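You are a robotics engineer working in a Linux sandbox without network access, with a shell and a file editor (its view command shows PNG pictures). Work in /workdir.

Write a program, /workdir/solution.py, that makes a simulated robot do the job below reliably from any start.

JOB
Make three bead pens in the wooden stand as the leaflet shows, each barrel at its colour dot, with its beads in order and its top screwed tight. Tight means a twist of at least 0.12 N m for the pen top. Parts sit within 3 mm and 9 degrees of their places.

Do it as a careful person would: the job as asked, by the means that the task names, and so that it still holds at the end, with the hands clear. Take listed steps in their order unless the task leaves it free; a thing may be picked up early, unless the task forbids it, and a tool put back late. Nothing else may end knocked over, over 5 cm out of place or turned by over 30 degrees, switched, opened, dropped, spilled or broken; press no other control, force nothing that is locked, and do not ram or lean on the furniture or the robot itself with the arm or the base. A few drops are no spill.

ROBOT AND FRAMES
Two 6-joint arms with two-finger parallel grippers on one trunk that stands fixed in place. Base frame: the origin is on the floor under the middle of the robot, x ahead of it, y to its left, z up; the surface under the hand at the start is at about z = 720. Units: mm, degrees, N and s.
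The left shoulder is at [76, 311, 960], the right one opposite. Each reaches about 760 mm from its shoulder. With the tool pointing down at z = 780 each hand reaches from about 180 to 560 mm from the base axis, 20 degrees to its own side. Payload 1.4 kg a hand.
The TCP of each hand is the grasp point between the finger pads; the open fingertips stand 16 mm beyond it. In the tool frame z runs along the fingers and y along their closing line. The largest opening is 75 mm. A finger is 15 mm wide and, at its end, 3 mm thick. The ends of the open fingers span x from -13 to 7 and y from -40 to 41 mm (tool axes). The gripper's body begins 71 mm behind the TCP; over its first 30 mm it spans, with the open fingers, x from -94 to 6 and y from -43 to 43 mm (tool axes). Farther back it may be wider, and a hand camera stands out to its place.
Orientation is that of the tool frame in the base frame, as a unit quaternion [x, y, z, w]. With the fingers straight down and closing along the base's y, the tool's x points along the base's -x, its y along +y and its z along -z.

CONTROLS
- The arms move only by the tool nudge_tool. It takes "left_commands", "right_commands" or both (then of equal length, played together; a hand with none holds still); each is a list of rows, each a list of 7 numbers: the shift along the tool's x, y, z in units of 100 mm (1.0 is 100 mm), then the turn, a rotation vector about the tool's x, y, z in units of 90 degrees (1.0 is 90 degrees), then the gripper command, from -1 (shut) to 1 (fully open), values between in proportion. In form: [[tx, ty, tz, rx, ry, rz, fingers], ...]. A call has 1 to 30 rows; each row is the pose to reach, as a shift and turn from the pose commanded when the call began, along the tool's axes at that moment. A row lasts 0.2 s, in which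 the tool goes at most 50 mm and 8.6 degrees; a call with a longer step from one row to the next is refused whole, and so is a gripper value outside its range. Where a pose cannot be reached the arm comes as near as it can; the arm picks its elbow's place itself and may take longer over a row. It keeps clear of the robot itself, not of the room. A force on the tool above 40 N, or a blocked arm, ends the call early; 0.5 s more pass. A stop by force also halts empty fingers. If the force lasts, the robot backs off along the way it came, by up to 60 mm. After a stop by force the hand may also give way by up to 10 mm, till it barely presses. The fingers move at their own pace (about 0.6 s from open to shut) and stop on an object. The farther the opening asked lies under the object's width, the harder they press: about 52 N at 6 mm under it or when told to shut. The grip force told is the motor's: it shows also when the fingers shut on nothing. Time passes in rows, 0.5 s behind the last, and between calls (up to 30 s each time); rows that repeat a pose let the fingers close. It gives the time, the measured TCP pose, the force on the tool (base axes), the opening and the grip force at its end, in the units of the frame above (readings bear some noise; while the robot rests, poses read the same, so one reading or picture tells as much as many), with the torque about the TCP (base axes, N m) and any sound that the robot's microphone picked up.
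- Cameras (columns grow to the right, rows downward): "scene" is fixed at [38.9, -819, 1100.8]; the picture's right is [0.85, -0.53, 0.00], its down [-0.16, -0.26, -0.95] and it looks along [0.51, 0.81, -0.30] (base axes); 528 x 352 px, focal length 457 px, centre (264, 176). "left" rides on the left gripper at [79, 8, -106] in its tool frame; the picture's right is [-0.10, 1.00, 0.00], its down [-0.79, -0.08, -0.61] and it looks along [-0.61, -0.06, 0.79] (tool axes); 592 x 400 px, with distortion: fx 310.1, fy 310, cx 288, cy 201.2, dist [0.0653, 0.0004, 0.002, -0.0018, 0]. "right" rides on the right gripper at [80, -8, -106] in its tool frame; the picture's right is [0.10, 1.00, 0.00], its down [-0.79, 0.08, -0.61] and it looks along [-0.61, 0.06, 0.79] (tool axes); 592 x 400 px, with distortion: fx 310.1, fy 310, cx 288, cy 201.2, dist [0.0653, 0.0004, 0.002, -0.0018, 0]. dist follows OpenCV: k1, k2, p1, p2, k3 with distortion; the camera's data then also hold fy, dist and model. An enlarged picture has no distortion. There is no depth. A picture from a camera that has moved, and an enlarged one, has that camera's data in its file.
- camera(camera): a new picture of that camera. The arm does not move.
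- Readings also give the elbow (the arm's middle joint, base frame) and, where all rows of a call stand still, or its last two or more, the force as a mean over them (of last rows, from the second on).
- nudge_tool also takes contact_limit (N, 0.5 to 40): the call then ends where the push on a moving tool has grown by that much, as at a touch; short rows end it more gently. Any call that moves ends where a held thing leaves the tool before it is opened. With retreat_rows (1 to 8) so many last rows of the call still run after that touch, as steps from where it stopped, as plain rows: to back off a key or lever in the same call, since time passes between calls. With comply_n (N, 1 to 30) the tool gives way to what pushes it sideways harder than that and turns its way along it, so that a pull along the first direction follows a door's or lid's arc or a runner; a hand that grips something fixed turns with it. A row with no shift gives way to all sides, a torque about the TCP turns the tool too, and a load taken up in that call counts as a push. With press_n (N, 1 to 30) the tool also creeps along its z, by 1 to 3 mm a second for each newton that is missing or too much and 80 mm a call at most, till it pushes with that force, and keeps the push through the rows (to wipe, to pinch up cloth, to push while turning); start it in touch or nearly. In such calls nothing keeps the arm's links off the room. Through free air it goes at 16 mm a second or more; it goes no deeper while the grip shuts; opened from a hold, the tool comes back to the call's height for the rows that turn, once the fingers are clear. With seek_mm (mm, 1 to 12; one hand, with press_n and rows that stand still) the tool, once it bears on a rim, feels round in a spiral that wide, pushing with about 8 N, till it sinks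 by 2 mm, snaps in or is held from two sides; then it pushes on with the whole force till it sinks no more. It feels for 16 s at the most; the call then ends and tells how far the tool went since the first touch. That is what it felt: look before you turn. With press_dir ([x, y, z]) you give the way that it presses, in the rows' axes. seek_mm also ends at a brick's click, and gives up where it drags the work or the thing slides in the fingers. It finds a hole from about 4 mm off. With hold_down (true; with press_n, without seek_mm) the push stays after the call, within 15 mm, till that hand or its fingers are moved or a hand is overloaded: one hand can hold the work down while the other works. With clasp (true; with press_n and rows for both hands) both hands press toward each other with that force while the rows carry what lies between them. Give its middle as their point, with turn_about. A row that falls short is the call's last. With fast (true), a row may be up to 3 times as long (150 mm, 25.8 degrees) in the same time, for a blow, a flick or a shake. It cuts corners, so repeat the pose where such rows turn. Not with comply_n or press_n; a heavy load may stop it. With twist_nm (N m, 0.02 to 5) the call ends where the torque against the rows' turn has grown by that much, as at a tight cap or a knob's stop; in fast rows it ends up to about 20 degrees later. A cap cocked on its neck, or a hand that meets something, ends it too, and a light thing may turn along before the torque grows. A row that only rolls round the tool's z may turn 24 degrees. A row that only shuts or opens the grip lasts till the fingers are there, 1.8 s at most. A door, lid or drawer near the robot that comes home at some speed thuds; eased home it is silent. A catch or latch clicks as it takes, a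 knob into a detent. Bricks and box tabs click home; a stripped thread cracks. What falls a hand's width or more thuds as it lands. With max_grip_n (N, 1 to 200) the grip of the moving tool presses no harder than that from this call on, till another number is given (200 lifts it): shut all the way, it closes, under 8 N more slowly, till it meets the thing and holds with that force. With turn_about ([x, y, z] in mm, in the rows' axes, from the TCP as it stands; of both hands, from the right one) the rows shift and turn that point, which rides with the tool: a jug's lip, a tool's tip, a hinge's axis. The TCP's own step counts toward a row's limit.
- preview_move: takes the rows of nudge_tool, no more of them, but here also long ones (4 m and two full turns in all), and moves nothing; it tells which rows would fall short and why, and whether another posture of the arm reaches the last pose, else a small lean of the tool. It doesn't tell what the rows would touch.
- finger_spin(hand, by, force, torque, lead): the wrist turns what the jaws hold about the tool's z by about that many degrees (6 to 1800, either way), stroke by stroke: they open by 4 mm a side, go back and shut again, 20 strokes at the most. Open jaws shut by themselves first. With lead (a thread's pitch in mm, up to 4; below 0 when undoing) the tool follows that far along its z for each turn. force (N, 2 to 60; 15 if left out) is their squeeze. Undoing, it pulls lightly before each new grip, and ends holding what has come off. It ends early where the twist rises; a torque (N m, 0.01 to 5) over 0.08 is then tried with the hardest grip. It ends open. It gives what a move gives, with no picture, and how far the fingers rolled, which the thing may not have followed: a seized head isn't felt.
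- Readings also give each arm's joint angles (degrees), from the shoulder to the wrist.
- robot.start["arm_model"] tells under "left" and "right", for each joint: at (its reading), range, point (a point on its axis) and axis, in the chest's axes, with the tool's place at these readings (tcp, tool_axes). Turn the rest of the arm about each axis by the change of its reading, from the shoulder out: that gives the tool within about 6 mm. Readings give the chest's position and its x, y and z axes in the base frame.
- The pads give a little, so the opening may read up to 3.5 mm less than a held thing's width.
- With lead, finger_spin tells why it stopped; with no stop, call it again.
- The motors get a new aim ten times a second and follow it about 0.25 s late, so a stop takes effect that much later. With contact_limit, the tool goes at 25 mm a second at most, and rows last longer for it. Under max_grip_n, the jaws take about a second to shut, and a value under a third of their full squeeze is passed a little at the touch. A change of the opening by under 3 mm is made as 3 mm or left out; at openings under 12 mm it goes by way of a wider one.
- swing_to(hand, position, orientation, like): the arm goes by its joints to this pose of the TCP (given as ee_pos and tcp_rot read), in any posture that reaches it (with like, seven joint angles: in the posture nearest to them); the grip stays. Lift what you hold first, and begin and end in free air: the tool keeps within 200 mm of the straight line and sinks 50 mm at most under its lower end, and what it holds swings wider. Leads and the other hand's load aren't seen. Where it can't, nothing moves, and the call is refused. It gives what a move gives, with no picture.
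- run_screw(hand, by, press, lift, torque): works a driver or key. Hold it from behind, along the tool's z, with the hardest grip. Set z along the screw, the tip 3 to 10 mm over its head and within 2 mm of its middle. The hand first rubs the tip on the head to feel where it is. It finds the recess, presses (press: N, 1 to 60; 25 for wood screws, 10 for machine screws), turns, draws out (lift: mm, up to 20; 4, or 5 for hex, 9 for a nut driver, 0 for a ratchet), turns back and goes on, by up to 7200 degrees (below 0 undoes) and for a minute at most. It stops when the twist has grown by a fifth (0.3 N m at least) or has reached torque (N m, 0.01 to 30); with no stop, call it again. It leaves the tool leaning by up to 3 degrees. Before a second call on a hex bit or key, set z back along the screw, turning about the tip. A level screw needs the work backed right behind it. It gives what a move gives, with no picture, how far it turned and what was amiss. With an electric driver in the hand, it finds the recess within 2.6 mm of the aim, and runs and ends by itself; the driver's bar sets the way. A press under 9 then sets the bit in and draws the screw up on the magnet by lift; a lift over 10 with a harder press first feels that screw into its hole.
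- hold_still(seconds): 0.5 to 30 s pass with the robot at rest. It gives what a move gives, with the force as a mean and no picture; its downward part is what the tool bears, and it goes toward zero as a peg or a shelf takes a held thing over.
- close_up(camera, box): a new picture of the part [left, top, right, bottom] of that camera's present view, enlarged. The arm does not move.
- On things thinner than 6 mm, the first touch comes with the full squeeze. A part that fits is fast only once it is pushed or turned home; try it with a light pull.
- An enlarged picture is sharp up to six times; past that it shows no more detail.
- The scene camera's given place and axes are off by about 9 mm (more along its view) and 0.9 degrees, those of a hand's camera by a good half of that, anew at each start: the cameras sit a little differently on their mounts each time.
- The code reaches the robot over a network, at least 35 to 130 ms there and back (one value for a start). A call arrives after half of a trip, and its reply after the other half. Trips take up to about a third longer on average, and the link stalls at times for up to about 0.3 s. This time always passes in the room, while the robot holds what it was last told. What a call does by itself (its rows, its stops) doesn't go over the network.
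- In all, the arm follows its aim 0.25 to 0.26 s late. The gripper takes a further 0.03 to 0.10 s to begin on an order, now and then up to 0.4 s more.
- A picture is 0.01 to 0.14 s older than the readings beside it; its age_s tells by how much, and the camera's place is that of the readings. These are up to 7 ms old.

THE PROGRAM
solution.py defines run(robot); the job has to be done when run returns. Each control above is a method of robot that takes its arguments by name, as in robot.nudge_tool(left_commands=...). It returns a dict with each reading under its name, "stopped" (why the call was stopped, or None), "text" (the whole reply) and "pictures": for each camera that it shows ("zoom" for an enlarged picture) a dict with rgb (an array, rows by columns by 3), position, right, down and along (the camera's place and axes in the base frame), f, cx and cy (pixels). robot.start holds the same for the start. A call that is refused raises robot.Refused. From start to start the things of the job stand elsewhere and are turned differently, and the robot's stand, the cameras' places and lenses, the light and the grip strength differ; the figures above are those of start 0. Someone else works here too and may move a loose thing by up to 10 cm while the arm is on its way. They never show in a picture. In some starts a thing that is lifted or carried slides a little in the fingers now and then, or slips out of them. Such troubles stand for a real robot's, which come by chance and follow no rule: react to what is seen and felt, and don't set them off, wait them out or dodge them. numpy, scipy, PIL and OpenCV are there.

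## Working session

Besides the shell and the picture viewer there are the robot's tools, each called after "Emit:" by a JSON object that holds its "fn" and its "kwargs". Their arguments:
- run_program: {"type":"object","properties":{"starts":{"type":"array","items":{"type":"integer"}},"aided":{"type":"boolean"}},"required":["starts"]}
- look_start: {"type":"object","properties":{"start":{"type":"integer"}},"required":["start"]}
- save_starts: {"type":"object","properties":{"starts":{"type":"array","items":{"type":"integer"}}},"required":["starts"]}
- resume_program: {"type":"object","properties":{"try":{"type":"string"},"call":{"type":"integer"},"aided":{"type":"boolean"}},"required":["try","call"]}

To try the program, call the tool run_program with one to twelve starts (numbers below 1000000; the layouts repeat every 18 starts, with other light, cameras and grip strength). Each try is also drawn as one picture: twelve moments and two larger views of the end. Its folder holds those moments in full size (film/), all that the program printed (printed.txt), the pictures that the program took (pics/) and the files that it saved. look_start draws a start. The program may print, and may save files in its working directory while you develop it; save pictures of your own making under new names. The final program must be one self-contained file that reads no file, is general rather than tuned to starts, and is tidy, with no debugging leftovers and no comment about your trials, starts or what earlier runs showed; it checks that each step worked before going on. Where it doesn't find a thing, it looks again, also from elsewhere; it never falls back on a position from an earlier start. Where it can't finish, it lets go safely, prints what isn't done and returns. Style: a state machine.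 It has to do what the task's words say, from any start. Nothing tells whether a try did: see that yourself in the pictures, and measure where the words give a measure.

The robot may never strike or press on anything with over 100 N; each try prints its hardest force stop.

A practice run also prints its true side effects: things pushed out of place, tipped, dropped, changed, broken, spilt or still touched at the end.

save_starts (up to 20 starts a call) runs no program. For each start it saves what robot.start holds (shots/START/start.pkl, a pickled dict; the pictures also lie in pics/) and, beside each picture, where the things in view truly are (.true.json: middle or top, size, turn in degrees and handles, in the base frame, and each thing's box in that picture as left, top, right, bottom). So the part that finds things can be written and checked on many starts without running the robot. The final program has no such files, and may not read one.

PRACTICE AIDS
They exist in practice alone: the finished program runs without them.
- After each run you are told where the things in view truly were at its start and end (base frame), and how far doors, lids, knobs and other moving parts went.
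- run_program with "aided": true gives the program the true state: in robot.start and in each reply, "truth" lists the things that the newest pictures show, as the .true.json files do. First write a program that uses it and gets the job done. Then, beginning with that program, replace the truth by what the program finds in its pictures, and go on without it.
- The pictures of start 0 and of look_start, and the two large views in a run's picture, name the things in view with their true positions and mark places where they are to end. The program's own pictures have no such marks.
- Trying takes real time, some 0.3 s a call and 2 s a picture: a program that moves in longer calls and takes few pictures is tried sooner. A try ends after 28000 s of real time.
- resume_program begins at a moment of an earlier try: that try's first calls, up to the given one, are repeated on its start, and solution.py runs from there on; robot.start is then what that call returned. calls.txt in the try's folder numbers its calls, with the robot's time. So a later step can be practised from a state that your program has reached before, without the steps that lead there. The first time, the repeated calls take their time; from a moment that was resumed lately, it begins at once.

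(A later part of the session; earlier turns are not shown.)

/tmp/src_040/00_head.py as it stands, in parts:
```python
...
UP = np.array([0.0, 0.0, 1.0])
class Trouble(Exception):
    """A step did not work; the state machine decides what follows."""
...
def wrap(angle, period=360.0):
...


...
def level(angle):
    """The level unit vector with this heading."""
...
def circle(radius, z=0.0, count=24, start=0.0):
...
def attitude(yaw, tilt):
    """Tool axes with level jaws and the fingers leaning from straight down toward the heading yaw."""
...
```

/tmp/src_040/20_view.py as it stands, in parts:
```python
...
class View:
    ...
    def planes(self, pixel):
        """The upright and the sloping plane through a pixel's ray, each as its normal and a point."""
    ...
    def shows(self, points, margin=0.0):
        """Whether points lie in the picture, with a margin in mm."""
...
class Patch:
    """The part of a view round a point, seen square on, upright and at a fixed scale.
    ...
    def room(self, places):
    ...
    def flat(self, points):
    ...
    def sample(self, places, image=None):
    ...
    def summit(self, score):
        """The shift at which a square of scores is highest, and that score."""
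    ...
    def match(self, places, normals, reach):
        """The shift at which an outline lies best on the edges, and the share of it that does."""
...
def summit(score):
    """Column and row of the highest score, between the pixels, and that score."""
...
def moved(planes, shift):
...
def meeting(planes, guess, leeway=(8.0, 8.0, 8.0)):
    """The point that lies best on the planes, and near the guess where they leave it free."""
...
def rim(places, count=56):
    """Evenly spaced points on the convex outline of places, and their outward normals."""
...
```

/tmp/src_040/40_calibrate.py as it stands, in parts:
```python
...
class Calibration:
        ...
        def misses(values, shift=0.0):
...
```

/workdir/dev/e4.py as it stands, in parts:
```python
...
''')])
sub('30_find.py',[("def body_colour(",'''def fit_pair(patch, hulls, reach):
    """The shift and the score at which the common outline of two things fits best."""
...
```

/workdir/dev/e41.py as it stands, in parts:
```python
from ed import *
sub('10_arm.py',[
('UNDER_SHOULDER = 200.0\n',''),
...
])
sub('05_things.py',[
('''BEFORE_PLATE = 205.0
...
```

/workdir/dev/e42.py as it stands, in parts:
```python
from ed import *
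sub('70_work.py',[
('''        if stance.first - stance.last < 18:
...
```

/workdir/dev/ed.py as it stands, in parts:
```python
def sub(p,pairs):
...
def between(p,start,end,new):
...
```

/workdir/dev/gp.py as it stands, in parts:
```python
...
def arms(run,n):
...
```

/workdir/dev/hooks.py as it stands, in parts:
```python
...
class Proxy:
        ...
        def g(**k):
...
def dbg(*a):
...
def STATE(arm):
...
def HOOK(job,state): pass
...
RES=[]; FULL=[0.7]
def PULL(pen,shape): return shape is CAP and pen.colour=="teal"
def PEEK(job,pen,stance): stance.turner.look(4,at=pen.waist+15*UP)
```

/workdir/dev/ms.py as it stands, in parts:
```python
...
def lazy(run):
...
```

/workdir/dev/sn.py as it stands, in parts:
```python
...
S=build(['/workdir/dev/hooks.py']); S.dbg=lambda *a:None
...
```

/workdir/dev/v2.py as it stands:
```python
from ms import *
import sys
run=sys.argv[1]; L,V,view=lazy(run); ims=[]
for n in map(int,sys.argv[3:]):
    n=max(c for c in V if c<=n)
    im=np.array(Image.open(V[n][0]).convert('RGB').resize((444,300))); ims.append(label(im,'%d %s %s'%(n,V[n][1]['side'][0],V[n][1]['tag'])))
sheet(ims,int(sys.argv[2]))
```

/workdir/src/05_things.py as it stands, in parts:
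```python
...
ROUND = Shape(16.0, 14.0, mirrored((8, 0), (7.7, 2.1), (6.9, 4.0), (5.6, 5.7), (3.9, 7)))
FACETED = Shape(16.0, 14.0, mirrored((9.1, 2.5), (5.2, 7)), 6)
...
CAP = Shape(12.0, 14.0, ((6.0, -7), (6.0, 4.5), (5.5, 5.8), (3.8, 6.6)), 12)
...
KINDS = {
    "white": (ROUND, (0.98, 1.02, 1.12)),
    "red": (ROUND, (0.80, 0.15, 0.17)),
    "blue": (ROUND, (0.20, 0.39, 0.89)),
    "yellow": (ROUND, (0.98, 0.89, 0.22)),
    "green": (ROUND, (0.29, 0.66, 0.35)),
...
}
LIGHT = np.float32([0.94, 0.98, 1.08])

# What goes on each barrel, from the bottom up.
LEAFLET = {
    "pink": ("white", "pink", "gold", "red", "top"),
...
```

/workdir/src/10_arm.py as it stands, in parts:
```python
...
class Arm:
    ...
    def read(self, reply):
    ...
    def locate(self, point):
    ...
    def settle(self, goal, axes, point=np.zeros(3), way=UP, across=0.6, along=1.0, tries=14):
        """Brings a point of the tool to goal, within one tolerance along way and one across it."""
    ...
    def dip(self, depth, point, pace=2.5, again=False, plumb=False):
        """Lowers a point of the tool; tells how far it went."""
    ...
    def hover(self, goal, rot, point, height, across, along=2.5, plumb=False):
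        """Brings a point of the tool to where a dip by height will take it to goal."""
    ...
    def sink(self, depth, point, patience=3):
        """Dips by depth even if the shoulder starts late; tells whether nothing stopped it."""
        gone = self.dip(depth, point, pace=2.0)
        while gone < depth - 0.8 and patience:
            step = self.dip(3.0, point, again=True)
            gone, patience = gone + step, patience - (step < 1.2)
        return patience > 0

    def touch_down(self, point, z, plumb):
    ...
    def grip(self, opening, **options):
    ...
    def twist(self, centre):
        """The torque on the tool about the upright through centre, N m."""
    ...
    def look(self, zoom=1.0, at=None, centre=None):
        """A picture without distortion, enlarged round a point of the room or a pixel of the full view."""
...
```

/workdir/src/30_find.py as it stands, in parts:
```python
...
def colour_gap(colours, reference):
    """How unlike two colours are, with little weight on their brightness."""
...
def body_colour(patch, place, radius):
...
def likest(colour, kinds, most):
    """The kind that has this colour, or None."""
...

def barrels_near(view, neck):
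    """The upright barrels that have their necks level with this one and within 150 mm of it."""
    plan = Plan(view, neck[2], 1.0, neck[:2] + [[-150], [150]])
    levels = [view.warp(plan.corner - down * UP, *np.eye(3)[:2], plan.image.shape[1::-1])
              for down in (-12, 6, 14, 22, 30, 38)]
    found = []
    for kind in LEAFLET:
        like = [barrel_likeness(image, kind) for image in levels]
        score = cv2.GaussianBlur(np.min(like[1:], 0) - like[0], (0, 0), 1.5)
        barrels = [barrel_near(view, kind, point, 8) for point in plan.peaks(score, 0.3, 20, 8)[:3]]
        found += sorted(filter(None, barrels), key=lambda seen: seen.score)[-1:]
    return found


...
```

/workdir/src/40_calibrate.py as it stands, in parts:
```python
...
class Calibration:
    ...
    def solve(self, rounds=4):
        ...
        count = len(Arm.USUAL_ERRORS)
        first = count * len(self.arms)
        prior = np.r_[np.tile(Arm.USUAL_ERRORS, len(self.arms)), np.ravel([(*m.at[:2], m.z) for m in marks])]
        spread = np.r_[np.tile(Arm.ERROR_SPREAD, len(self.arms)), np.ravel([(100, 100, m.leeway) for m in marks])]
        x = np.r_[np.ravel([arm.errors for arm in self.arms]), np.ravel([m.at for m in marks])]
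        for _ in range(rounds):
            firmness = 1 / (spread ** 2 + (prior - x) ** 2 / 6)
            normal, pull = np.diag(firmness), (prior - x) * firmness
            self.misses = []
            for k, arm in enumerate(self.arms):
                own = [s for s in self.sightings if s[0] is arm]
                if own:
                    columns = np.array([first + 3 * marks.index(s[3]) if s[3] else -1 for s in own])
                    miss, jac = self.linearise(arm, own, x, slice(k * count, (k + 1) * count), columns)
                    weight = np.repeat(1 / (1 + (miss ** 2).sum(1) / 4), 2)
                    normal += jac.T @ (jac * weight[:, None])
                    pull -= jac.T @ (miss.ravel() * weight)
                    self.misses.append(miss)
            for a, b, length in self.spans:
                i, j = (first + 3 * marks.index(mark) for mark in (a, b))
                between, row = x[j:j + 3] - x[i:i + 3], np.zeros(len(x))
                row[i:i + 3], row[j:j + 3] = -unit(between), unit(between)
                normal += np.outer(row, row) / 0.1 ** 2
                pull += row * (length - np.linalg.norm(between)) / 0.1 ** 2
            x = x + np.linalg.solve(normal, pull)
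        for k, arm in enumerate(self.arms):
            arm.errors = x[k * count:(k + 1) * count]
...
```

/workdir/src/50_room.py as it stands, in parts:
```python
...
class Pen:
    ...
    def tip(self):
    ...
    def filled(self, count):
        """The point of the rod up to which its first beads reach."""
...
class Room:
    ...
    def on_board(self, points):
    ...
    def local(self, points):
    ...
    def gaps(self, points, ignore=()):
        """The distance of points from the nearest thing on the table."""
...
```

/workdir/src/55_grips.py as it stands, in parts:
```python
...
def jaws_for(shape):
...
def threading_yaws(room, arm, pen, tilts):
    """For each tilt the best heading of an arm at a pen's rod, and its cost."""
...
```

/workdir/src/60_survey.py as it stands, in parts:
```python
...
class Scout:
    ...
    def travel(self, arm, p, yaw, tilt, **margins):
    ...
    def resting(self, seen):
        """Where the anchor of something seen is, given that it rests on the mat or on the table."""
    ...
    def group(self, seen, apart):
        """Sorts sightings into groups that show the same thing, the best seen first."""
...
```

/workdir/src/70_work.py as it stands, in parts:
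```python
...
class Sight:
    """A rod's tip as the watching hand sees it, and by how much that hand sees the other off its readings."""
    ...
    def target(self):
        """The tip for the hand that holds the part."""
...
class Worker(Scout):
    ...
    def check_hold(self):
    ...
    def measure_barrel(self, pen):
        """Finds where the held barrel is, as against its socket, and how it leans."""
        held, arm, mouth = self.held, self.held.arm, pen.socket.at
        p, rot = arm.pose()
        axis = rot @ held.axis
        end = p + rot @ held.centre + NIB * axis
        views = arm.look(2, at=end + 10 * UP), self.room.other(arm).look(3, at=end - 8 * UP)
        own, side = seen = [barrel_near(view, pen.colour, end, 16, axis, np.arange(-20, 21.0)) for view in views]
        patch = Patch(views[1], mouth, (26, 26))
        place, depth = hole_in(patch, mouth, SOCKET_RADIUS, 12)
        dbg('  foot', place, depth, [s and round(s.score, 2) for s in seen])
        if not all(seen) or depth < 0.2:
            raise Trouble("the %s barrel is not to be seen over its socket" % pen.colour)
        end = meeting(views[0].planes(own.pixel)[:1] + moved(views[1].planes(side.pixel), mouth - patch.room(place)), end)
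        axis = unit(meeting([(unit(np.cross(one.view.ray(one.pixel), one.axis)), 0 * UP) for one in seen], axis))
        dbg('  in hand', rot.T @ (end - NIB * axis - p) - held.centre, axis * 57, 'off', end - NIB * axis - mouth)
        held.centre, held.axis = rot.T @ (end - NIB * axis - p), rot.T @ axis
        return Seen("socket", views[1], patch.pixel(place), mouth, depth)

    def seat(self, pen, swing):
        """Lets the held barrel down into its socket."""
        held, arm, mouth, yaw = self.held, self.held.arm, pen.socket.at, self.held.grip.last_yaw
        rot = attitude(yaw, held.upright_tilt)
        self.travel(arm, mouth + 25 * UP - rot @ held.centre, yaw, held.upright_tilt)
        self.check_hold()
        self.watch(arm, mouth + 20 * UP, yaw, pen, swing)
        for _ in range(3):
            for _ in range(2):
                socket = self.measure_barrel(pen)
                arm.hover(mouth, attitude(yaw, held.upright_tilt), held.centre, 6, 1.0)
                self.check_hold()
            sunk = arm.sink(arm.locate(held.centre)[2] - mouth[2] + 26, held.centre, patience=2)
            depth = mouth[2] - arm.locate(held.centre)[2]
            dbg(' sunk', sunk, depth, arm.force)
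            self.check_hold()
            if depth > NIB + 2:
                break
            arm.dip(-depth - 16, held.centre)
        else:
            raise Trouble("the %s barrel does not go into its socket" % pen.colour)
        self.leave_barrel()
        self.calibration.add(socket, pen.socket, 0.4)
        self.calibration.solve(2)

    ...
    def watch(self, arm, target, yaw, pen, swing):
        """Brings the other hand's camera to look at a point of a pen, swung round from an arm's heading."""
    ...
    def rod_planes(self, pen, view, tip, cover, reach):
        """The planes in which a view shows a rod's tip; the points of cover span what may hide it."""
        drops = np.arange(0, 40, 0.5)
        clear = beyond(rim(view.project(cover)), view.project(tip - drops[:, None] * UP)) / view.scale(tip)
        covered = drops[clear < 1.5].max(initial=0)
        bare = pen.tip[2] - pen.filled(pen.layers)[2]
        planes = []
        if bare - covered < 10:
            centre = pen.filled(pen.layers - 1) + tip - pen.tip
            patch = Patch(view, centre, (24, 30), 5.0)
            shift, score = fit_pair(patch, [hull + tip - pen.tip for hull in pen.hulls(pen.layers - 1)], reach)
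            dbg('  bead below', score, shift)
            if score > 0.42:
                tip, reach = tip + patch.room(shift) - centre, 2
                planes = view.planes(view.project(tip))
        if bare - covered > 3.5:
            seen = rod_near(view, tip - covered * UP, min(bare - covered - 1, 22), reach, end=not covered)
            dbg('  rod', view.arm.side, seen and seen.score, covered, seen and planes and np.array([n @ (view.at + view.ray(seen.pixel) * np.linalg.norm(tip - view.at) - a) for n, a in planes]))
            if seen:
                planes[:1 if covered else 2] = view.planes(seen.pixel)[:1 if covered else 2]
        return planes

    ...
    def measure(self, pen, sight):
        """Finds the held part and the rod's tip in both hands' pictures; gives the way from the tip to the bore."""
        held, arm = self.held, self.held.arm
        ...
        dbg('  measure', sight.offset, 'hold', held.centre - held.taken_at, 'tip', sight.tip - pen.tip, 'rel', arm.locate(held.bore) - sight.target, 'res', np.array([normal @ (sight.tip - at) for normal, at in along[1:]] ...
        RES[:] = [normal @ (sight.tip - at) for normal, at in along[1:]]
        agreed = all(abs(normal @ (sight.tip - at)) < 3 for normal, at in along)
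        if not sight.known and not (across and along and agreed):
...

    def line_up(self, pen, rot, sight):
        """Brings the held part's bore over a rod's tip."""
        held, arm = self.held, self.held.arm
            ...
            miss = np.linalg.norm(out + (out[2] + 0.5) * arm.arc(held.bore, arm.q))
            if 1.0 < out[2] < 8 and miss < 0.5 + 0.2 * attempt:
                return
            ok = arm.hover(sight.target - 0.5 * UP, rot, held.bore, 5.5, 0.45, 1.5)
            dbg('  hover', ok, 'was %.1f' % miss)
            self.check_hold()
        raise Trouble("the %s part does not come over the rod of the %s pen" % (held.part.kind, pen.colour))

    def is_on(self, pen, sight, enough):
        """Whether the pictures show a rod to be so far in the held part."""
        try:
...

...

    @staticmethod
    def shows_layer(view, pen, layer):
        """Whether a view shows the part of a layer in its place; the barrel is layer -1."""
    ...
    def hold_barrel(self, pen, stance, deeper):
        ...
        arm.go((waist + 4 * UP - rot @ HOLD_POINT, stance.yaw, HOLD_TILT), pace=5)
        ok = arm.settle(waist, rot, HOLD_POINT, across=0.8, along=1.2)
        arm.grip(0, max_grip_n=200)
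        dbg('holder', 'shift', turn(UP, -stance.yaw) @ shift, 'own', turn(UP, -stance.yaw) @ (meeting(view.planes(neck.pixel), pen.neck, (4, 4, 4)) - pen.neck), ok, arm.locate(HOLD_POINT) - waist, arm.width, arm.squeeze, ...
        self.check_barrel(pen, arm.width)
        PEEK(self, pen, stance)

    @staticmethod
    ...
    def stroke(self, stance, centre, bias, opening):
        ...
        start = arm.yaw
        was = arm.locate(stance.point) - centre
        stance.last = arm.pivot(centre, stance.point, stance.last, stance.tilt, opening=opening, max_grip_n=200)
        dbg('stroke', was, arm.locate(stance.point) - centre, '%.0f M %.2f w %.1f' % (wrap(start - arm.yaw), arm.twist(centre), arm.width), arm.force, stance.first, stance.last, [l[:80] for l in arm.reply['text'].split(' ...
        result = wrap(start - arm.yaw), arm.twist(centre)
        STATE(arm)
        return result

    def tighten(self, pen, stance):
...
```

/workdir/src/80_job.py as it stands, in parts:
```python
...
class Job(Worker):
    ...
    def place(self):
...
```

View /tmp/m.png

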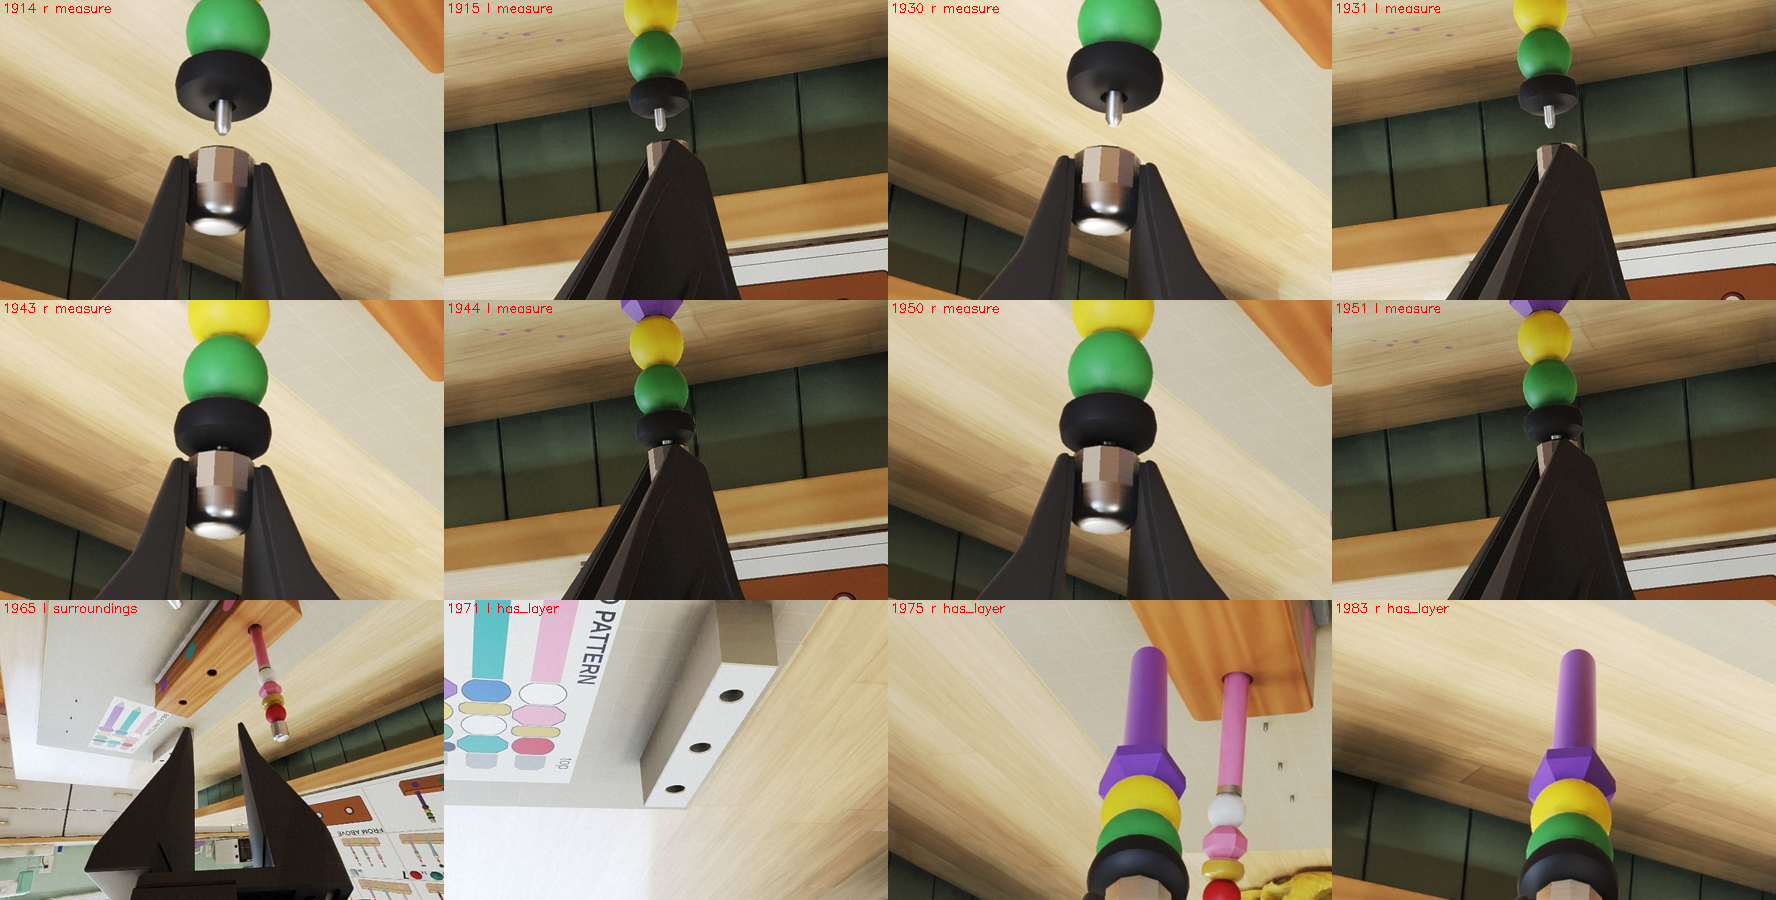

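```bash
cd /workdir; sed -n 700,790p runs/042_start128/dbg.txt | cut -c1-170
```

```text
1571   axis [1.0, 0.0, 0.0] 0.50 -0.08 [0.4 0.4]
1574 study teal [ 389.4 -370.4  733. ] 0.39
1577 study teal [ 393.9 -371.3  733. ] 0.41
1580 study teal [ 384.1 -374.2  733. ] 0.41
1580   axis [-1.0, 0.0, 0.0] 0.49 -0.06 [0.4 0.4]
1583 study teal [516.9 -49.5 733. ] None
1586 study teal [516.9 -49.5 733. ] None
1586 TROUBLE no teal part is to be found
1586 STATE recover teal teal 2342.60
1586 STATE resume teal teal 2342.60
1586 STATE choose teal teal 2342.60
1586 STATE give_up teal teal 2342.60
1586 STATE choose teal teal 2342.60
1586 STATE fetch purple top 2342.60
1586 grip top False left [484.1  -8.2 733.2] -46.00 15 15 65.04
1590 confirm by outline top 0.66 0.13
1590 confirm top 0.66 [-0.  -3.8  0. ]
1601 low top 0.40 [1.1 5. ] -5.52
1601   miss [ 5.8 -1.7  0. ]
1608 low top 0.36 [ 1.9 -0.8] -5.87
1608   miss [-11.1   0.4   0. ]
1620 low top 0.45 [1.5 5. ] -5.35
1620   miss [ 8.5 -0.7  0. ]
1630 low top 0.36 [-0.6  1. ] -5.87
1630   miss [-6.3  1.7  0. ]
1637 TROUBLE the top part did not come between the fingers
1637 STATE recover purple top 2420.80
1637 STATE resume purple top 2420.80
1637 STATE look_again purple top 2420.80
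1641 study top [484.1  -8.2 733. ] 0.50
1645 study top [488.7  -8.  733. ] 0.64
1649 study top [490.3  -9.9 733. ] None
1653 study top [490.3  -9.9 733. ] 0.63
1653   axis [-0.64, 0.77, 0.0] 0.61 -0.06 [0.5 0.4]
1653 STATE choose purple top 2466.00
1653 STATE fetch purple top 2466.00
1653 grip top False right [488.8  -9.2 734. ] 4.15 15 15 65.36
1656 confirm by outline top 0.67 0.06
1656 confirm top 0.67 [0.5 1.6 0. ]
1676 low top 0.41 [-2.7  2.8] 3.00
1676   miss [-4.2 -1.4  0. ]
1682 low top 0.40 [-1.4  4.4] 3.00
1682   miss [ 0.5 -2.3  0. ]
1683 grip 0.00 23.80
1686 TROUBLE the fingers did not close on the top part
1686 STATE recover purple top 2518.00
1686 STATE resume purple top 2518.00
1686 STATE look_again purple top 2518.00
1690 study top [488.8  -9.2 733. ] None
1694 study top [488.8  -9.2 733. ] None
1703 study top [509.3  -3.  733. ] 0.65
1706 study top [507.4  -4.7 733. ] None
1710 study top [507.4  -4.7 733. ] None
1710   axis [-0.34, 0.94, 0.0] 0.63 0.00 [0.4 0.4]
1710 STATE choose purple top 2566.90
1710 STATE fetch purple top 2566.90
1710 grip top False left [507.3  -4.7 733. ] -70.00 50 -25.00 31.41
1714 confirm by outline top 0.58 0.08
1714 confirm top 0.58 [-0.3 -0.9  0. ]
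1725 low top 0.68 [0.2 4.3] -7.00
1725   miss [15.4 -0.3  0. ]
1736 low top 0.68 [-0.3  5. ] -7.00
1736   miss [ 1.2 -0.2  0. ]
1737 grip 17.40 22.10
1740 TROUBLE the fingers did not close on the top part
1740 STATE recover purple top 2616.40
1740 STATE resume purple top 2616.40
1740 STATE look_again purple top 2616.40
1744 study top [507.3  -4.7 733. ] 0.63
1747 study top [510.6  -6.7 733. ] None
1750 study top [510.6  -6.7 733. ] None
1750   axis [-0.17, 0.98, 0.0] 0.64 -0.05 [0.4 0.3]
1750 STATE choose purple top 2643.20
1750 STATE fetch purple top 2643.20
1750 grip top False left [510.6  -6.7 733. ] -80.00 50 -25.00 41.56
1754 confirm by outline top 0.56 0.06
1754 confirm top 0.56 [-2.9 -1.8  0. ]
1765 low top 0.72 [2.1 4.7] -7.00
1765   miss [15.9 -1.9  0. ]
1774 low top 0.69 [2.7 4.8] -7.00
1774   miss [-1.3 -1.8  0. ]
1775 grip 17.80 20.80
1778 TROUBLE the fingers did not close on the top part
1778 STATE recover purple top 2689.60
1778 STATE resume purple top 2689.60
1778 STATE look_again purple top 2689.60
1782 study top [510.6  -6.7 733. ] 0.65
1785 study top [505.9  -8.8 733. ] None
1789 study top [505.9  -8.8 733. ] 0.53
1793 study top [506.5  -8.1 733. ] 0.47
1793   axis [0.34, -0.94, 0.0] 0.50 -0.04 [0.3 0.3]
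```

```bash
cd /workdir/dev; python3 v2.py 042_start128 4 1590 1601 1645 1656 1703 1714 1725 1744; grep -n "study top" ../runs/042_start128/dbg.txt | head -20
```

```text
7:  83 study top [237.1  83.6 727. ] 0.62
8:  86 study top [237.4  83.  727. ] 0.58
9:  89 study top [239.5  82.2 727. ] 0.66
11:  93 study top [292.1 -15.9 733. ] 0.52
12:  96 study top [293.3 -17.  733. ] 0.58
13:  99 study top [292.7 -15.2 733. ] 0.44
15: 102 study top [267.4 -59.8 733. ] 0.53
16: 105 study top [268.  -57.6 733. ] 0.54
17: 108 study top [268.1 -58.9 733. ] 0.46
599:1019 study top [478.5 -12.7 733. ] 0.44
600:1022 study top [484.2  -8.4 733. ] 0.64
601:1026 study top [488.3 -12.4 733. ] None
602:1030 study top [488.3 -12.4 733. ] 0.68
729:1641 study top [484.1  -8.2 733. ] 0.50
730:1645 study top [488.7  -8.  733. ] 0.64
731:1649 study top [490.3  -9.9 733. ] None
732:1653 study top [490.3  -9.9 733. ] 0.63
748:1690 study top [488.8  -9.2 733. ] None
749:1694 study top [488.8  -9.2 733. ] None
750:1703 study top [509.3  -3.  733. ] 0.65
```

View /tmp/m.png

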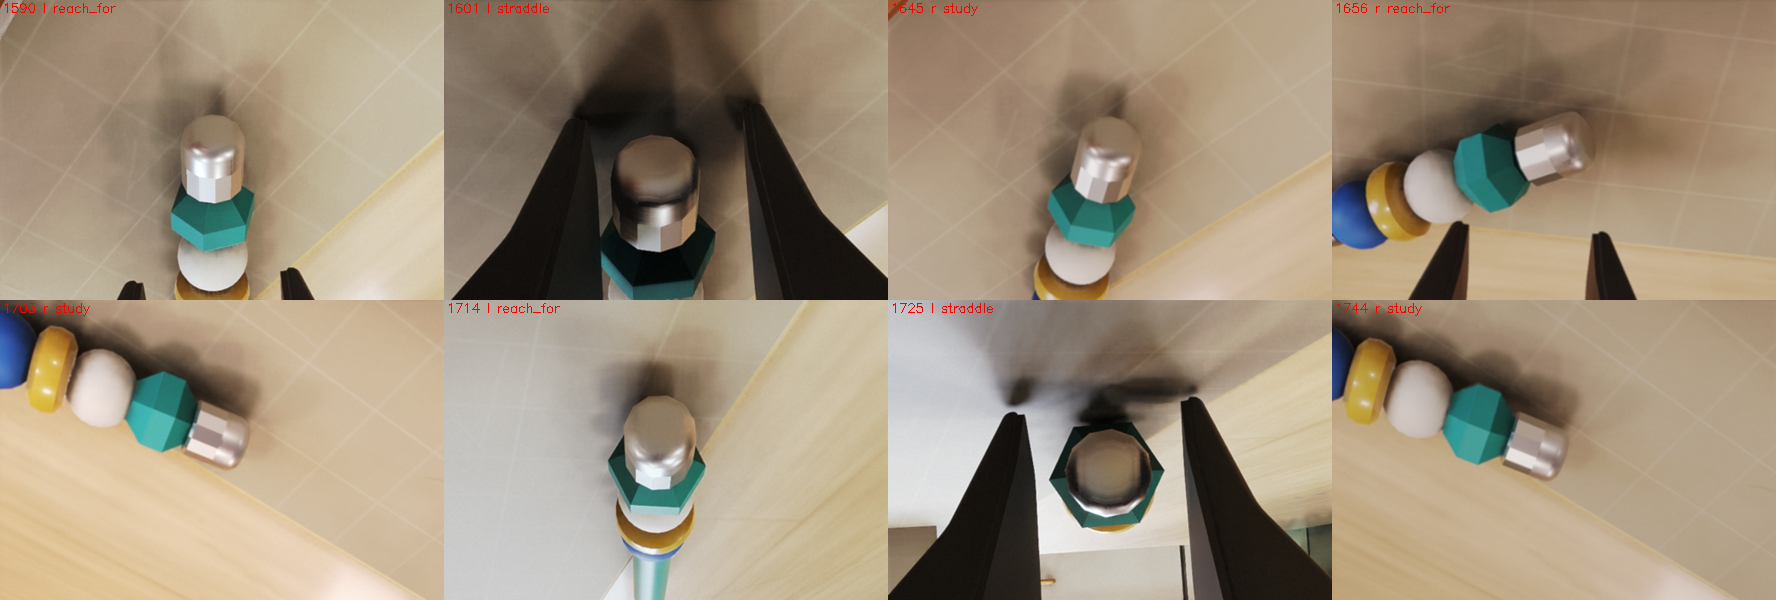

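```bash
cd /workdir/dev; cat bh.py; cat ed.py; cat lint.py; cat sn.py; ls; grep -n "resume" *.py | head
```

```text
from ms import *
def tint(c):
    l=np.log(c/S.LIGHT+0.15); return l-l.mean(-1,keepdims=True)
def ang(t): return np.degrees(np.arctan2((t[...,2]-t[...,1])*0.866,t[...,0]-(t[...,1]+t[...,2])/2))
print({k:round(float(ang(tint(np.float32(S.KINDS[k][1]))))) for k in S.LEAFLET})
out=[]
for run in sorted(os.path.basename(r) for r in glob.glob('/workdir/runs/04[012]_*')):
    L,V,view=lazy(run); j=before(run,min(int(re.findall(r'(\d+)\.pkl',f)[0]) for f in glob.glob('/workdir/runs/%s/snap_*.pkl'%run)))
    B={b.kind:b.mark.at for b in j.room.barrels}
    if 'teal' not in B or 'purple' not in B: print(run,'missing',list(B)); continue
    if 'pink' not in B: print(run,'no pink listed')
    B['pink']=2*B['purple']-B['teal']
    first=min(n for n in V if V[n][1]['tag']=='take_barrel'); res={k:[] for k in B}
    for n in sorted(V):
        if n>first: break
        if V[n][1]['tag'] not in('sweep','find_stand','take_barrel'): continue
        v=view(n); a=j.arms[v.arm.side=='right']; v.arm.errors=a.errors; v.arm.white=a.white; v.place()
        for k,at in B.items():
            if not v.shows(at,10): continue
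            s=S.barrel_near(v,k,at,4)
            if s and s.score>0.4:
                p=S.Patch(v,s.anchor,(10,36)); c=np.median(p.sample(p.flat(s.anchor-np.arange(8,32,3)[:,None]*S.UP+0*S.UP)),0); res[k].append(ang(tint(c))); out.append((run,n,k,c))
    print(run[-3:],{k:[int(x) for x in np.percentile(r,[0,50,100])] if r else None for k,r in res.items() if k!='teal'},flush=True)
pickle.dump(out,open('/tmp/bh.pkl','wb'))
def sub(p,pairs):
    p='/workdir/src/'+p; s=open(p).read()
    for a,b in pairs:
        assert s.count(a)==1,(p,a,s.count(a))
        s=s.replace(a,b)
    open(p,'w').write(s)
def between(p,start,end,new):
    p='/workdir/src/'+p; s=open(p).read(); a=s.index(start); b=s.index(end,a) if end else len(s)
    open(p,'w').write(s[:a]+new+s[b:])
import ast,builtins,sys,symtable
src=open(sys.argv[1] if len(sys.argv)>1 else '/workdir/solution.py').read(); t=ast.parse(src)
top=symtable.symtable(src,'s','exec'); g={s.get_name() for s in top.get_symbols() if s.is_assigned() or s.is_imported() or s.is_namespace()}
def walk(tb):
    for s in tb.get_symbols():
        if s.is_global() and s.get_name() not in g and not hasattr(builtins,s.get_name()): print('undefined',tb.get_name(),s.get_name())
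    for c in tb.get_children(): walk(c)
walk(top)
used={n.id for n in ast.walk(t) if isinstance(n,ast.Name) and isinstance(n.ctx,ast.Load)}|{n.attr for n in ast.walk(t) if isinstance(n,ast.Attribute) and isinstance(n.ctx,ast.Load)}
print('unused',[n for n in g if n not in used],[n.name for n in ast.walk(t) if isinstance(n,ast.FunctionDef) and n.name not in used and not n.name.startswith('__')])
print('attrs never read',sorted({n.attr for n in ast.walk(t) if isinstance(n,ast.Attribute) and isinstance(n.ctx,ast.Store)}-used))
for f in ast.walk(t):
    if isinstance(f,ast.FunctionDef):
        st={n.id for n in ast.walk(f) if isinstance(n,ast.Name) and isinstance(n.ctx,ast.Store)}|{a.arg for a in f.args.args}
        ld={n.id for n in ast.walk(f) if isinstance(n,ast.Name) and isinstance(n.ctx,ast.Load)}
        u=[x for x in st-ld if x not in('_','self','s')]
        if u: print('local unused',f.name,u)
import sys,time,re; sys.path.insert(0,'/workdir/dev')
from data import *
S=build(['/workdir/dev/hooks.py']); S.dbg=lambda *a:None
np.set_printoptions(precision=1,suppress=True,linewidth=200)
def snapshot(run,k=-1):
    f=sorted(glob.glob('/workdir/runs/%s/snap_*.pkl'%run),key=lambda f:int(re.findall(r'(\d+)\.pkl',f)[0]))[k]
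    return S.unsnap(Fake(None),f)
an1.py
an2.py
arm0.py
bh.py
cal.pkl
calls.py
ck.py
d1.py
d2.py
d3.py
data.py
devlib.py
dp.py
e1.py
e2.py
e3.py
e4.py
e41.py
e42.py
e5.py
e6.py
ed.py
ev.py
ev2.py
fd.py
fe.py
ff.py
fg.py
fh.py
g1.py
g2.py
gp.py
gp2.py
hm.py
hm2.py
hooks.py
jl.py
jq.py
kin.py
ld.py
ld2.py
lib0.py
lint.py
ms.py
notes.py
ow.py
p1.py
pairs.py
pf.py
pics.py
pp.py
r1.py
r2.py
r3.py
s1.py
s2.py
s3.py
s4.py
s5.py
sc.py
sheet.py
sil.py
sil2.py
sil3.py
sil4.py
sil5.py
sn.py
st1.py
st2.py
st3.py
stu.py
t1.py
t2.py
t3.py
t4.py
t5.py
t_barrel.py
t_barrel0.py
t_bead.py
t_motion.py
t_pen.py
t_screw.py
t_survey.py
t_survey2.py
th.py
truth.py
v1.py
v2.py
where.py
e6.py:225:        return self.resume
e6.py:233:        return self.resume
e6.py:235:    def resume(self):
hooks.py:60:def resume(robot):
hooks.py:66:            print('resumed',f); return obj
t_pen.py:17:    robot=wrap_robot(robot); s=resume(robot); s.__class__=Worker; s.held=None
```

```bash
cd /workdir/dev; cp -r ../src /workdir/dev/src_042; python3 - <<'EOF'
from ed import *
sub('10_arm.py',[('''        """Dips by depth even if the shoulder starts late; tells whether nothing stopped it."""
        gone = self.dip(depth, point, pace=2.0)
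        while gone < depth - 0.8 and patience:
            step = self.dip(3.0, point, again=True)
            gone, patience = gone + step, patience - (step < 1.2)
        return patience > 0
''','''        """Dips by depth (below zero: rises) even if the shoulder starts late; tells how far it went that way."""
        way = np.sign(depth)
        gone = way * self.dip(depth, point, pace=2.0)
        while gone < abs(depth) - 0.8 and patience:
            step = way * self.dip(3.0 * way, point, again=True)
            gone, patience = gone + step, patience - (step < 1.2)
        return gone
''')])
sub('40_calibrate.py',[('            self.misses = []\n',''),('                    self.misses.append(miss)\n','')])
sub('05_things.py',[('''LIGHT = np.float32([0.94, 0.98, 1.08])
''','''LIGHT = np.float32([0.94, 0.98, 1.08])
BALLS = [kind for kind, (shape, _) in KINDS.items() if shape in (ROUND, FACETED)]
BARREL_HUES = {"pink": 18.0, "purple": 76.0, "teal": 180.0}
''')])
sub('30_find.py',[('''def barrels_near(view, neck):''','''def barrel_colour(seen):
    """Which barrel has most nearly the hue of an upright one that is seen."""
    patch = Patch(seen.view, seen.anchor, (6, 36))
    colour = np.median(patch.sample(patch.flat(seen.anchor - np.arange(8, 32, 3)[:, None] * UP)), 0)
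    red, green, blue = np.log(colour / LIGHT + 0.15)
    hue = np.degrees(np.arctan2(0.866 * (blue - green), red - (green + blue) / 2))
    return min(BARREL_HUES, key=lambda kind: abs(wrap(hue - BARREL_HUES[kind])))


def barrels_near(view, neck):'''),
('''        found += sorted(filter(None, barrels), key=lambda seen: seen.score)[-1:]''',
'''        barrels = [seen for seen in barrels if seen and barrel_colour(seen) == kind]
        found += sorted(barrels, key=lambda seen: seen.score)[-1:]''')])
between('70_work.py','    def is_on(self','    @staticmethod\n    def shows_layer','''    def lower(self, sight):
        """Lets the held part down over a rod's tip."""
        held, arm = self.held, self.held.arm
        depth = arm.locate(held.bore)[2] - sight.target[2] + (5.5 if held.part.shape is CAP else 11.0)
        arm.sink(max(depth, 1.0), held.bore, patience=2)
        dbg(' sunk', depth, arm.locate(held.bore)[2] - sight.target[2], arm.force)
        self.check_hold()

    def check_on(self, pen, sight):
        """Checks in the pictures that a rod is well in the held part."""
        out, part = self.measure(pen, sight), self.held.part
        PULL(pen, part.shape)
        if np.hypot(*out[:2]) > 3.0 or out[2] > (-2.8 if part.shape is CAP else -6.0):
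            raise Trouble("the %s part does not go on the %s pen" % (part.kind, pen.colour))

    def lifts_pen(self, pen, sight):
        """Whether a pen comes along when the held top is lifted a little."""
        held, beads = self.held, pen.filled(1) + sight.tip - pen.tip
        before = Patch(self.watcher.look(3.5, at=beads), beads, (6, 16))
        lift = held.arm.sink(-10, held.bore, patience=5)
        after = Patch(self.watcher.look(3.5, at=beads), beads, (21, 33))
        shift, _ = after.summit(-cv2.matchTemplate(after.image, before.image, cv2.TM_SQDIFF))
        dbg('  pull', lift, shift)
        return shift[1] > min(3.0, lift - 5.5)

    def thread(self, pen, swing):
        """Puts the held bead or top on a pen's rod, and lets go once the rod is found to be in it.

        A top takes hold of the rod as soon as it is on, so it is never carried off without a trial lift.
        """
        held, arm, shape, tilt = self.held, self.held.arm, self.held.part.shape, self.held.upright_tilt
        yaw = threading_yaws(self.room, arm, pen, [tilt])[tilt][0]
        rot, sight = attitude(yaw, tilt), Sight(pen.tip, np.zeros(3))
        self.travel(arm, pen.tip + 30 * UP - rot @ held.bore, yaw, tilt)
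        self.check_hold()
        arm.hover(pen.tip, rot, held.bore, 13, 3.0, 3.0)
        self.watch(arm, pen.tip, yaw, pen, swing)
        try:
            self.line_up(pen, rot, sight)
            self.lower(sight)
            self.check_on(pen, sight)
        except Trouble:
            if shape is not CAP or held.lost or not self.lifts_pen(pen, sight):
                raise
            self.lower(sight)
        arm.grip(jaws_for(shape) + 2)
        self.held = None
        arm.shift(30 * UP - 15 * level(yaw))

''')
sub('70_work.py',[
('''            if score > 0.42:
                tip, reach''','''            if score > 0.42 and np.abs(shift).max() < reach - 0.2:
                tip, reach'''),
('''        RES[:] = [normal @ (sight.tip - at) for normal, at in along[1:]]\n''',''),
('''            if 1.0 < out[2] < 8 and miss < 0.5 + 0.2 * attempt:
                return
            ok = arm.hover(sight.target - 0.5 * UP, rot, held.bore, 5.5, 0.45, 1.5)
            dbg('  hover', ok, 'was %.1f' % miss)
''','''            if (1.0 < out[2] < 8 and miss < 0.5 + 0.2 * attempt) or (out[2] < -2.5 and np.hypot(*out[:2]) < 1.5):
                return
            arm.hover(sight.target - 0.5 * UP, rot, held.bore, 5.5, 0.45, 1.5)
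            dbg('  hover', 'was %.1f' % miss)
'''),
('''        """Brings the held part's bore over a rod's tip."""''','''        """Brings the held part's bore over a rod's tip, unless it is on the rod already."""'''),
('''            sunk = arm.sink(arm.locate(held.centre)''','''            arm.sink(arm.locate(held.centre)'''),
("dbg(' sunk', sunk, depth, arm.force)","dbg(' sunk', depth, arm.force)"),
("        ok = arm.settle(waist","        arm.settle(waist"),
("(4, 4, 4)) - pen.neck), ok, arm.locate","(4, 4, 4)) - pen.neck), arm.locate"),
("        PEEK(self, pen, stance)\n",""),
("        was = arm.locate(stance.point) - centre\n",""),
("dbg('stroke', was, ","dbg('stroke', "),
('''        result = wrap(start - arm.yaw), arm.twist(centre)
        STATE(arm)
        return result
''','''        return wrap(start - arm.yaw), arm.twist(centre)
'''),
('''        end = meeting(views[0].planes(own.pixel)[:1] + moved(views[1].planes(side.pixel), mouth - patch.room(place)), end)
''','''        across = moved(views[1].planes(side.pixel), mouth - patch.room(place))
        end = meeting(views[0].planes(own.pixel)[:1] + across, end)
'''),
])
s=open('hooks.py').read()
s=s.replace('def PULL(pen,shape): return shape is CAP and pen.colour=="teal"','FORCE=[False]\ndef PULL(pen,shape):\n    if FORCE[0] and shape is CAP: raise Trouble("forced")')
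open('hooks.py','w').write(s)
EOF
cat > strip.py <<'EOF'
import glob,re,sys
out=[]
for f in sorted(glob.glob('/workdir/src/[0-8]*.py')):
    for l in open(f):
        if re.match(r'\s*(dbg|HOOK|PULL)\(',l): continue
        out.append(l)
s=''.join(out); open(sys.argv[1],'w').write(s)
for k,l in enumerate(s.split('\n')):
    if len(l)>120: print('long',k+1,len(l))
EOF
python3 strip.py /tmp/final.py; python3 lint.py /tmp/final.py; wc -l /tmp/final.py; grep -n "\.sink(" ../src/*.py
```

```text
unused ['_', 'BALLS'] []
attrs never read ['squeeze']
2683 /tmp/final.py
../src/70_work.py:221:            arm.sink(arm.locate(held.centre)[2] - mouth[2] + 26, held.centre, patience=2)
../src/70_work.py:241:        arm.sink(26, held.centre)
../src/70_work.py:344:        arm.sink(max(depth, 1.0), held.bore, patience=2)
../src/70_work.py:359:        lift = held.arm.sink(-10, held.bore, patience=5)
```

```bash
cd /workdir/dev; cat > bk.py <<'EOF'
from ms import *
from collections import Counter
C=Counter(); B=Counter()
for run in sorted(os.path.basename(r) for r in glob.glob('/workdir/runs/04[12]_*')):
    L,V,view=lazy(run); j=before(run,min(int(re.findall(r'(\d+)\.pkl',f)[0]) for f in glob.glob('/workdir/runs/%s/snap_*.pkl'%run)))
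    first=min(n for n in V if V[n][1]['tag']=='take_barrel'); views=[]
    for n in sorted(V):
        if n>first: break
        if V[n][1]['tag'] not in('sweep','find_stand'): continue
        v=view(n); a=j.arms[v.arm.side=='right']; v.arm.errors=a.errors; v.arm.white=a.white; v.place(); views.append(v)
        for p in j.room.parts:
            if p.kind in S.BALLS and v.shows(p.centre,12) and j.room.gaps(p.centre,[p])>0:
                patch=S.Patch(v,p.centre,(20,21)); shift,score=patch.match(*S.rim(S.circle(7.8)[:,:2]),4)
                if score>0.4:
                    c=S.body_colour(patch,shift,6.4); g=S.colour_gap(c,S.KINDS[p.kind][1])
                    if g<0.4: C[p.kind,S.likest(c,S.BALLS,0.4)]+=1
                    for k in S.BALLS:
                        if k!=p.kind and S.colour_gap(c,S.KINDS[k][1])<0.4: B[p.kind,k]+=1
    neck=j.room.on_board(S.RACK+(S.BARREL_LENGTH-S.COLLAR)*S.UP)
    seen=[o for v in views if v.shows(neck,-60) for o in S.barrels_near(v,neck)]
    r={}
    for c in S.LEAFLET:
        G=j.group([o for o in seen if o.kind==c+' barrel'],7.0)
        r[c]=[(len(g),int(j.room.local(j.resting(g[0]))[1])) for g in G]
    print(run[-3:],r,flush=True)
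print(C); print(B)
EOF
timeout 560 python3 bk.py
```

```text
109 {'pink': [(7, -318), (1, -326), (1, -329), (1, -307)], 'teal': [(3, -218), (2, -290), (1, -217), (1, -324), (1, -332)], 'purple': [(6, -268), (1, -246)]}
110 {'pink': [(6, -320), (1, -331), (1, -339)], 'teal': [(7, -219), (1, -339)], 'purple': [(6, -269), (1, -275)]}
111 {'pink': [(4, -320), (1, -328), (1, -331), (1, -338), (1, -310)], 'teal': [(3, -221), (4, -215), (1, -229), (1, -331), (1, -292)], 'purple': [(7, -272), (1, -291)]}
113 {'pink': [(5, -318), (1, -329)], 'teal': [(7, -216), (1, -207), (1, -335)], 'purple': [(8, -266)]}
116 {'pink': [(4, -317), (1, -325)], 'teal': [(7, -217), (1, -209)], 'purple': [(7, -266), (1, -250)]}
117 {'pink': [(3, -318)], 'teal': [(6, -219), (1, -211), (1, -348)], 'purple': [(5, -269), (1, -260)]}
119 {'pink': [(5, -319), (1, -334)], 'teal': [(8, -220), (1, -174), (1, -304)], 'purple': [(6, -270), (1, -303)]}
120 {'pink': [(4, -317), (1, -310), (1, -333)], 'teal': [(4, -216), (1, -322), (1, -290), (1, -195), (1, -330), (1, -219)], 'purple': [(5, -266), (1, -250), (1, -253)]}
121 {'pink': [(3, -321), (1, -314)], 'teal': [(8, -221), (1, -354)], 'purple': [(6, -269)]}
122 {'pink': [(6, -315), (1, -307)], 'teal': [(2, -216), (2, -333), (1, -204)], 'purple': [(5, -266), (1, -246)]}
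123 {'pink': [(4, -317), (1, -318)], 'teal': [(7, -219), (1, -212), (1, -342)], 'purple': [(6, -269)]}
124 {'pink': [(3, -316), (1, -326), (1, -327)], 'teal': [(3, -215), (1, -316)], 'purple': [(4, -265), (1, -255)]}
126 {'pink': [(6, -319), (1, -310), (1, -338), (1, -312)], 'teal': [(2, -219), (1, -205), (1, -217), (1, -337)], 'purple': [(5, -269), (1, -254)]}
127 {'pink': [(8, -316), (1, -327), (1, -305)], 'teal': [(4, -217), (2, -327), (1, -202), (1, -322), (1, -287)], 'purple': [(6, -266), (1, -255)]}
128 {'pink': [(6, -318), (1, -310)], 'teal': [(4, -219), (1, -207), (1, -228)], 'purple': [(4, -269), (2, -259), (1, -231)]}
129 {'pink': [(2, -320), (1, -328), (1, -340), (1, -301), (1, -320), (1, -331), (1, -310)], 'teal': [(6, -221), (2, -336), (1, -293)], 'purple': [(7, -270), (1, -292)]}
130 {'pink': [(4, -319), (1, -330), (1, -298), (1, -343)], 'teal': [(7, -218), (1, -345), (1, -299)], 'purple': [(5, -270), (1, -299)]}
131 {'pink': [(5, -316), (1, -325), (1, -307)], 'teal': [(5, -216), (1, -208), (1, -333)], 'purple': [(4, -267), (1, -259)]}
132 {'pink': [(5, -319)], 'teal': [(5, -218), (1, -211), (1, -345), (1, -198)], 'purple': [(5, -265)]}
133 {'pink': [(7, -318)], 'teal': [(5, -218), (1, -224), (1, -210), (1, -215), (1, -345)], 'purple': [(8, -267)]}
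134 {'pink': [(3, -318), (1, -307)], 'teal': [(6, -218), (2, -352), (1, -207)], 'purple': [(6, -267), (1, -256)]}
135 {'pink': [(3, -317)], 'teal': [(5, -218), (1, -206), (1, -246)], 'purple': [(5, -267), (1, -245)]}
136 {'pink': [(1, -320), (1, -345)], 'teal': [(4, -220), (1, -212), (1, -345)], 'purple': [(5, -269)]}
137 {'pink': [(5, -322), (1, -335)], 'teal': [(8, -221), (1, -349), (1, -175)], 'purple': [(7, -271), (1, -307)]}
Counter({('white', 'white'): 297, ('teal', 'teal'): 231, ('red', 'red'): 223, ('yellow', 'yellow'): 223, ('blue', 'blue'): 183, ('purple', 'purple'): 159, ('pink', 'pink'): 117, ('green', 'green'): 86, ('pink', 'white'): 11, ('teal', 'green'): 3, ('green', 'white'): 1})
Counter({('white', 'pink'): 297, ('pink', 'white'): 70, ('teal', 'blue'): 50, ('purple', 'pink'): 16, ('blue', 'teal'): 10, ('teal', 'green'): 5, ('green', 'white'): 2, ('green', 'pink'): 1, ('pink', 'purple'): 1})
```

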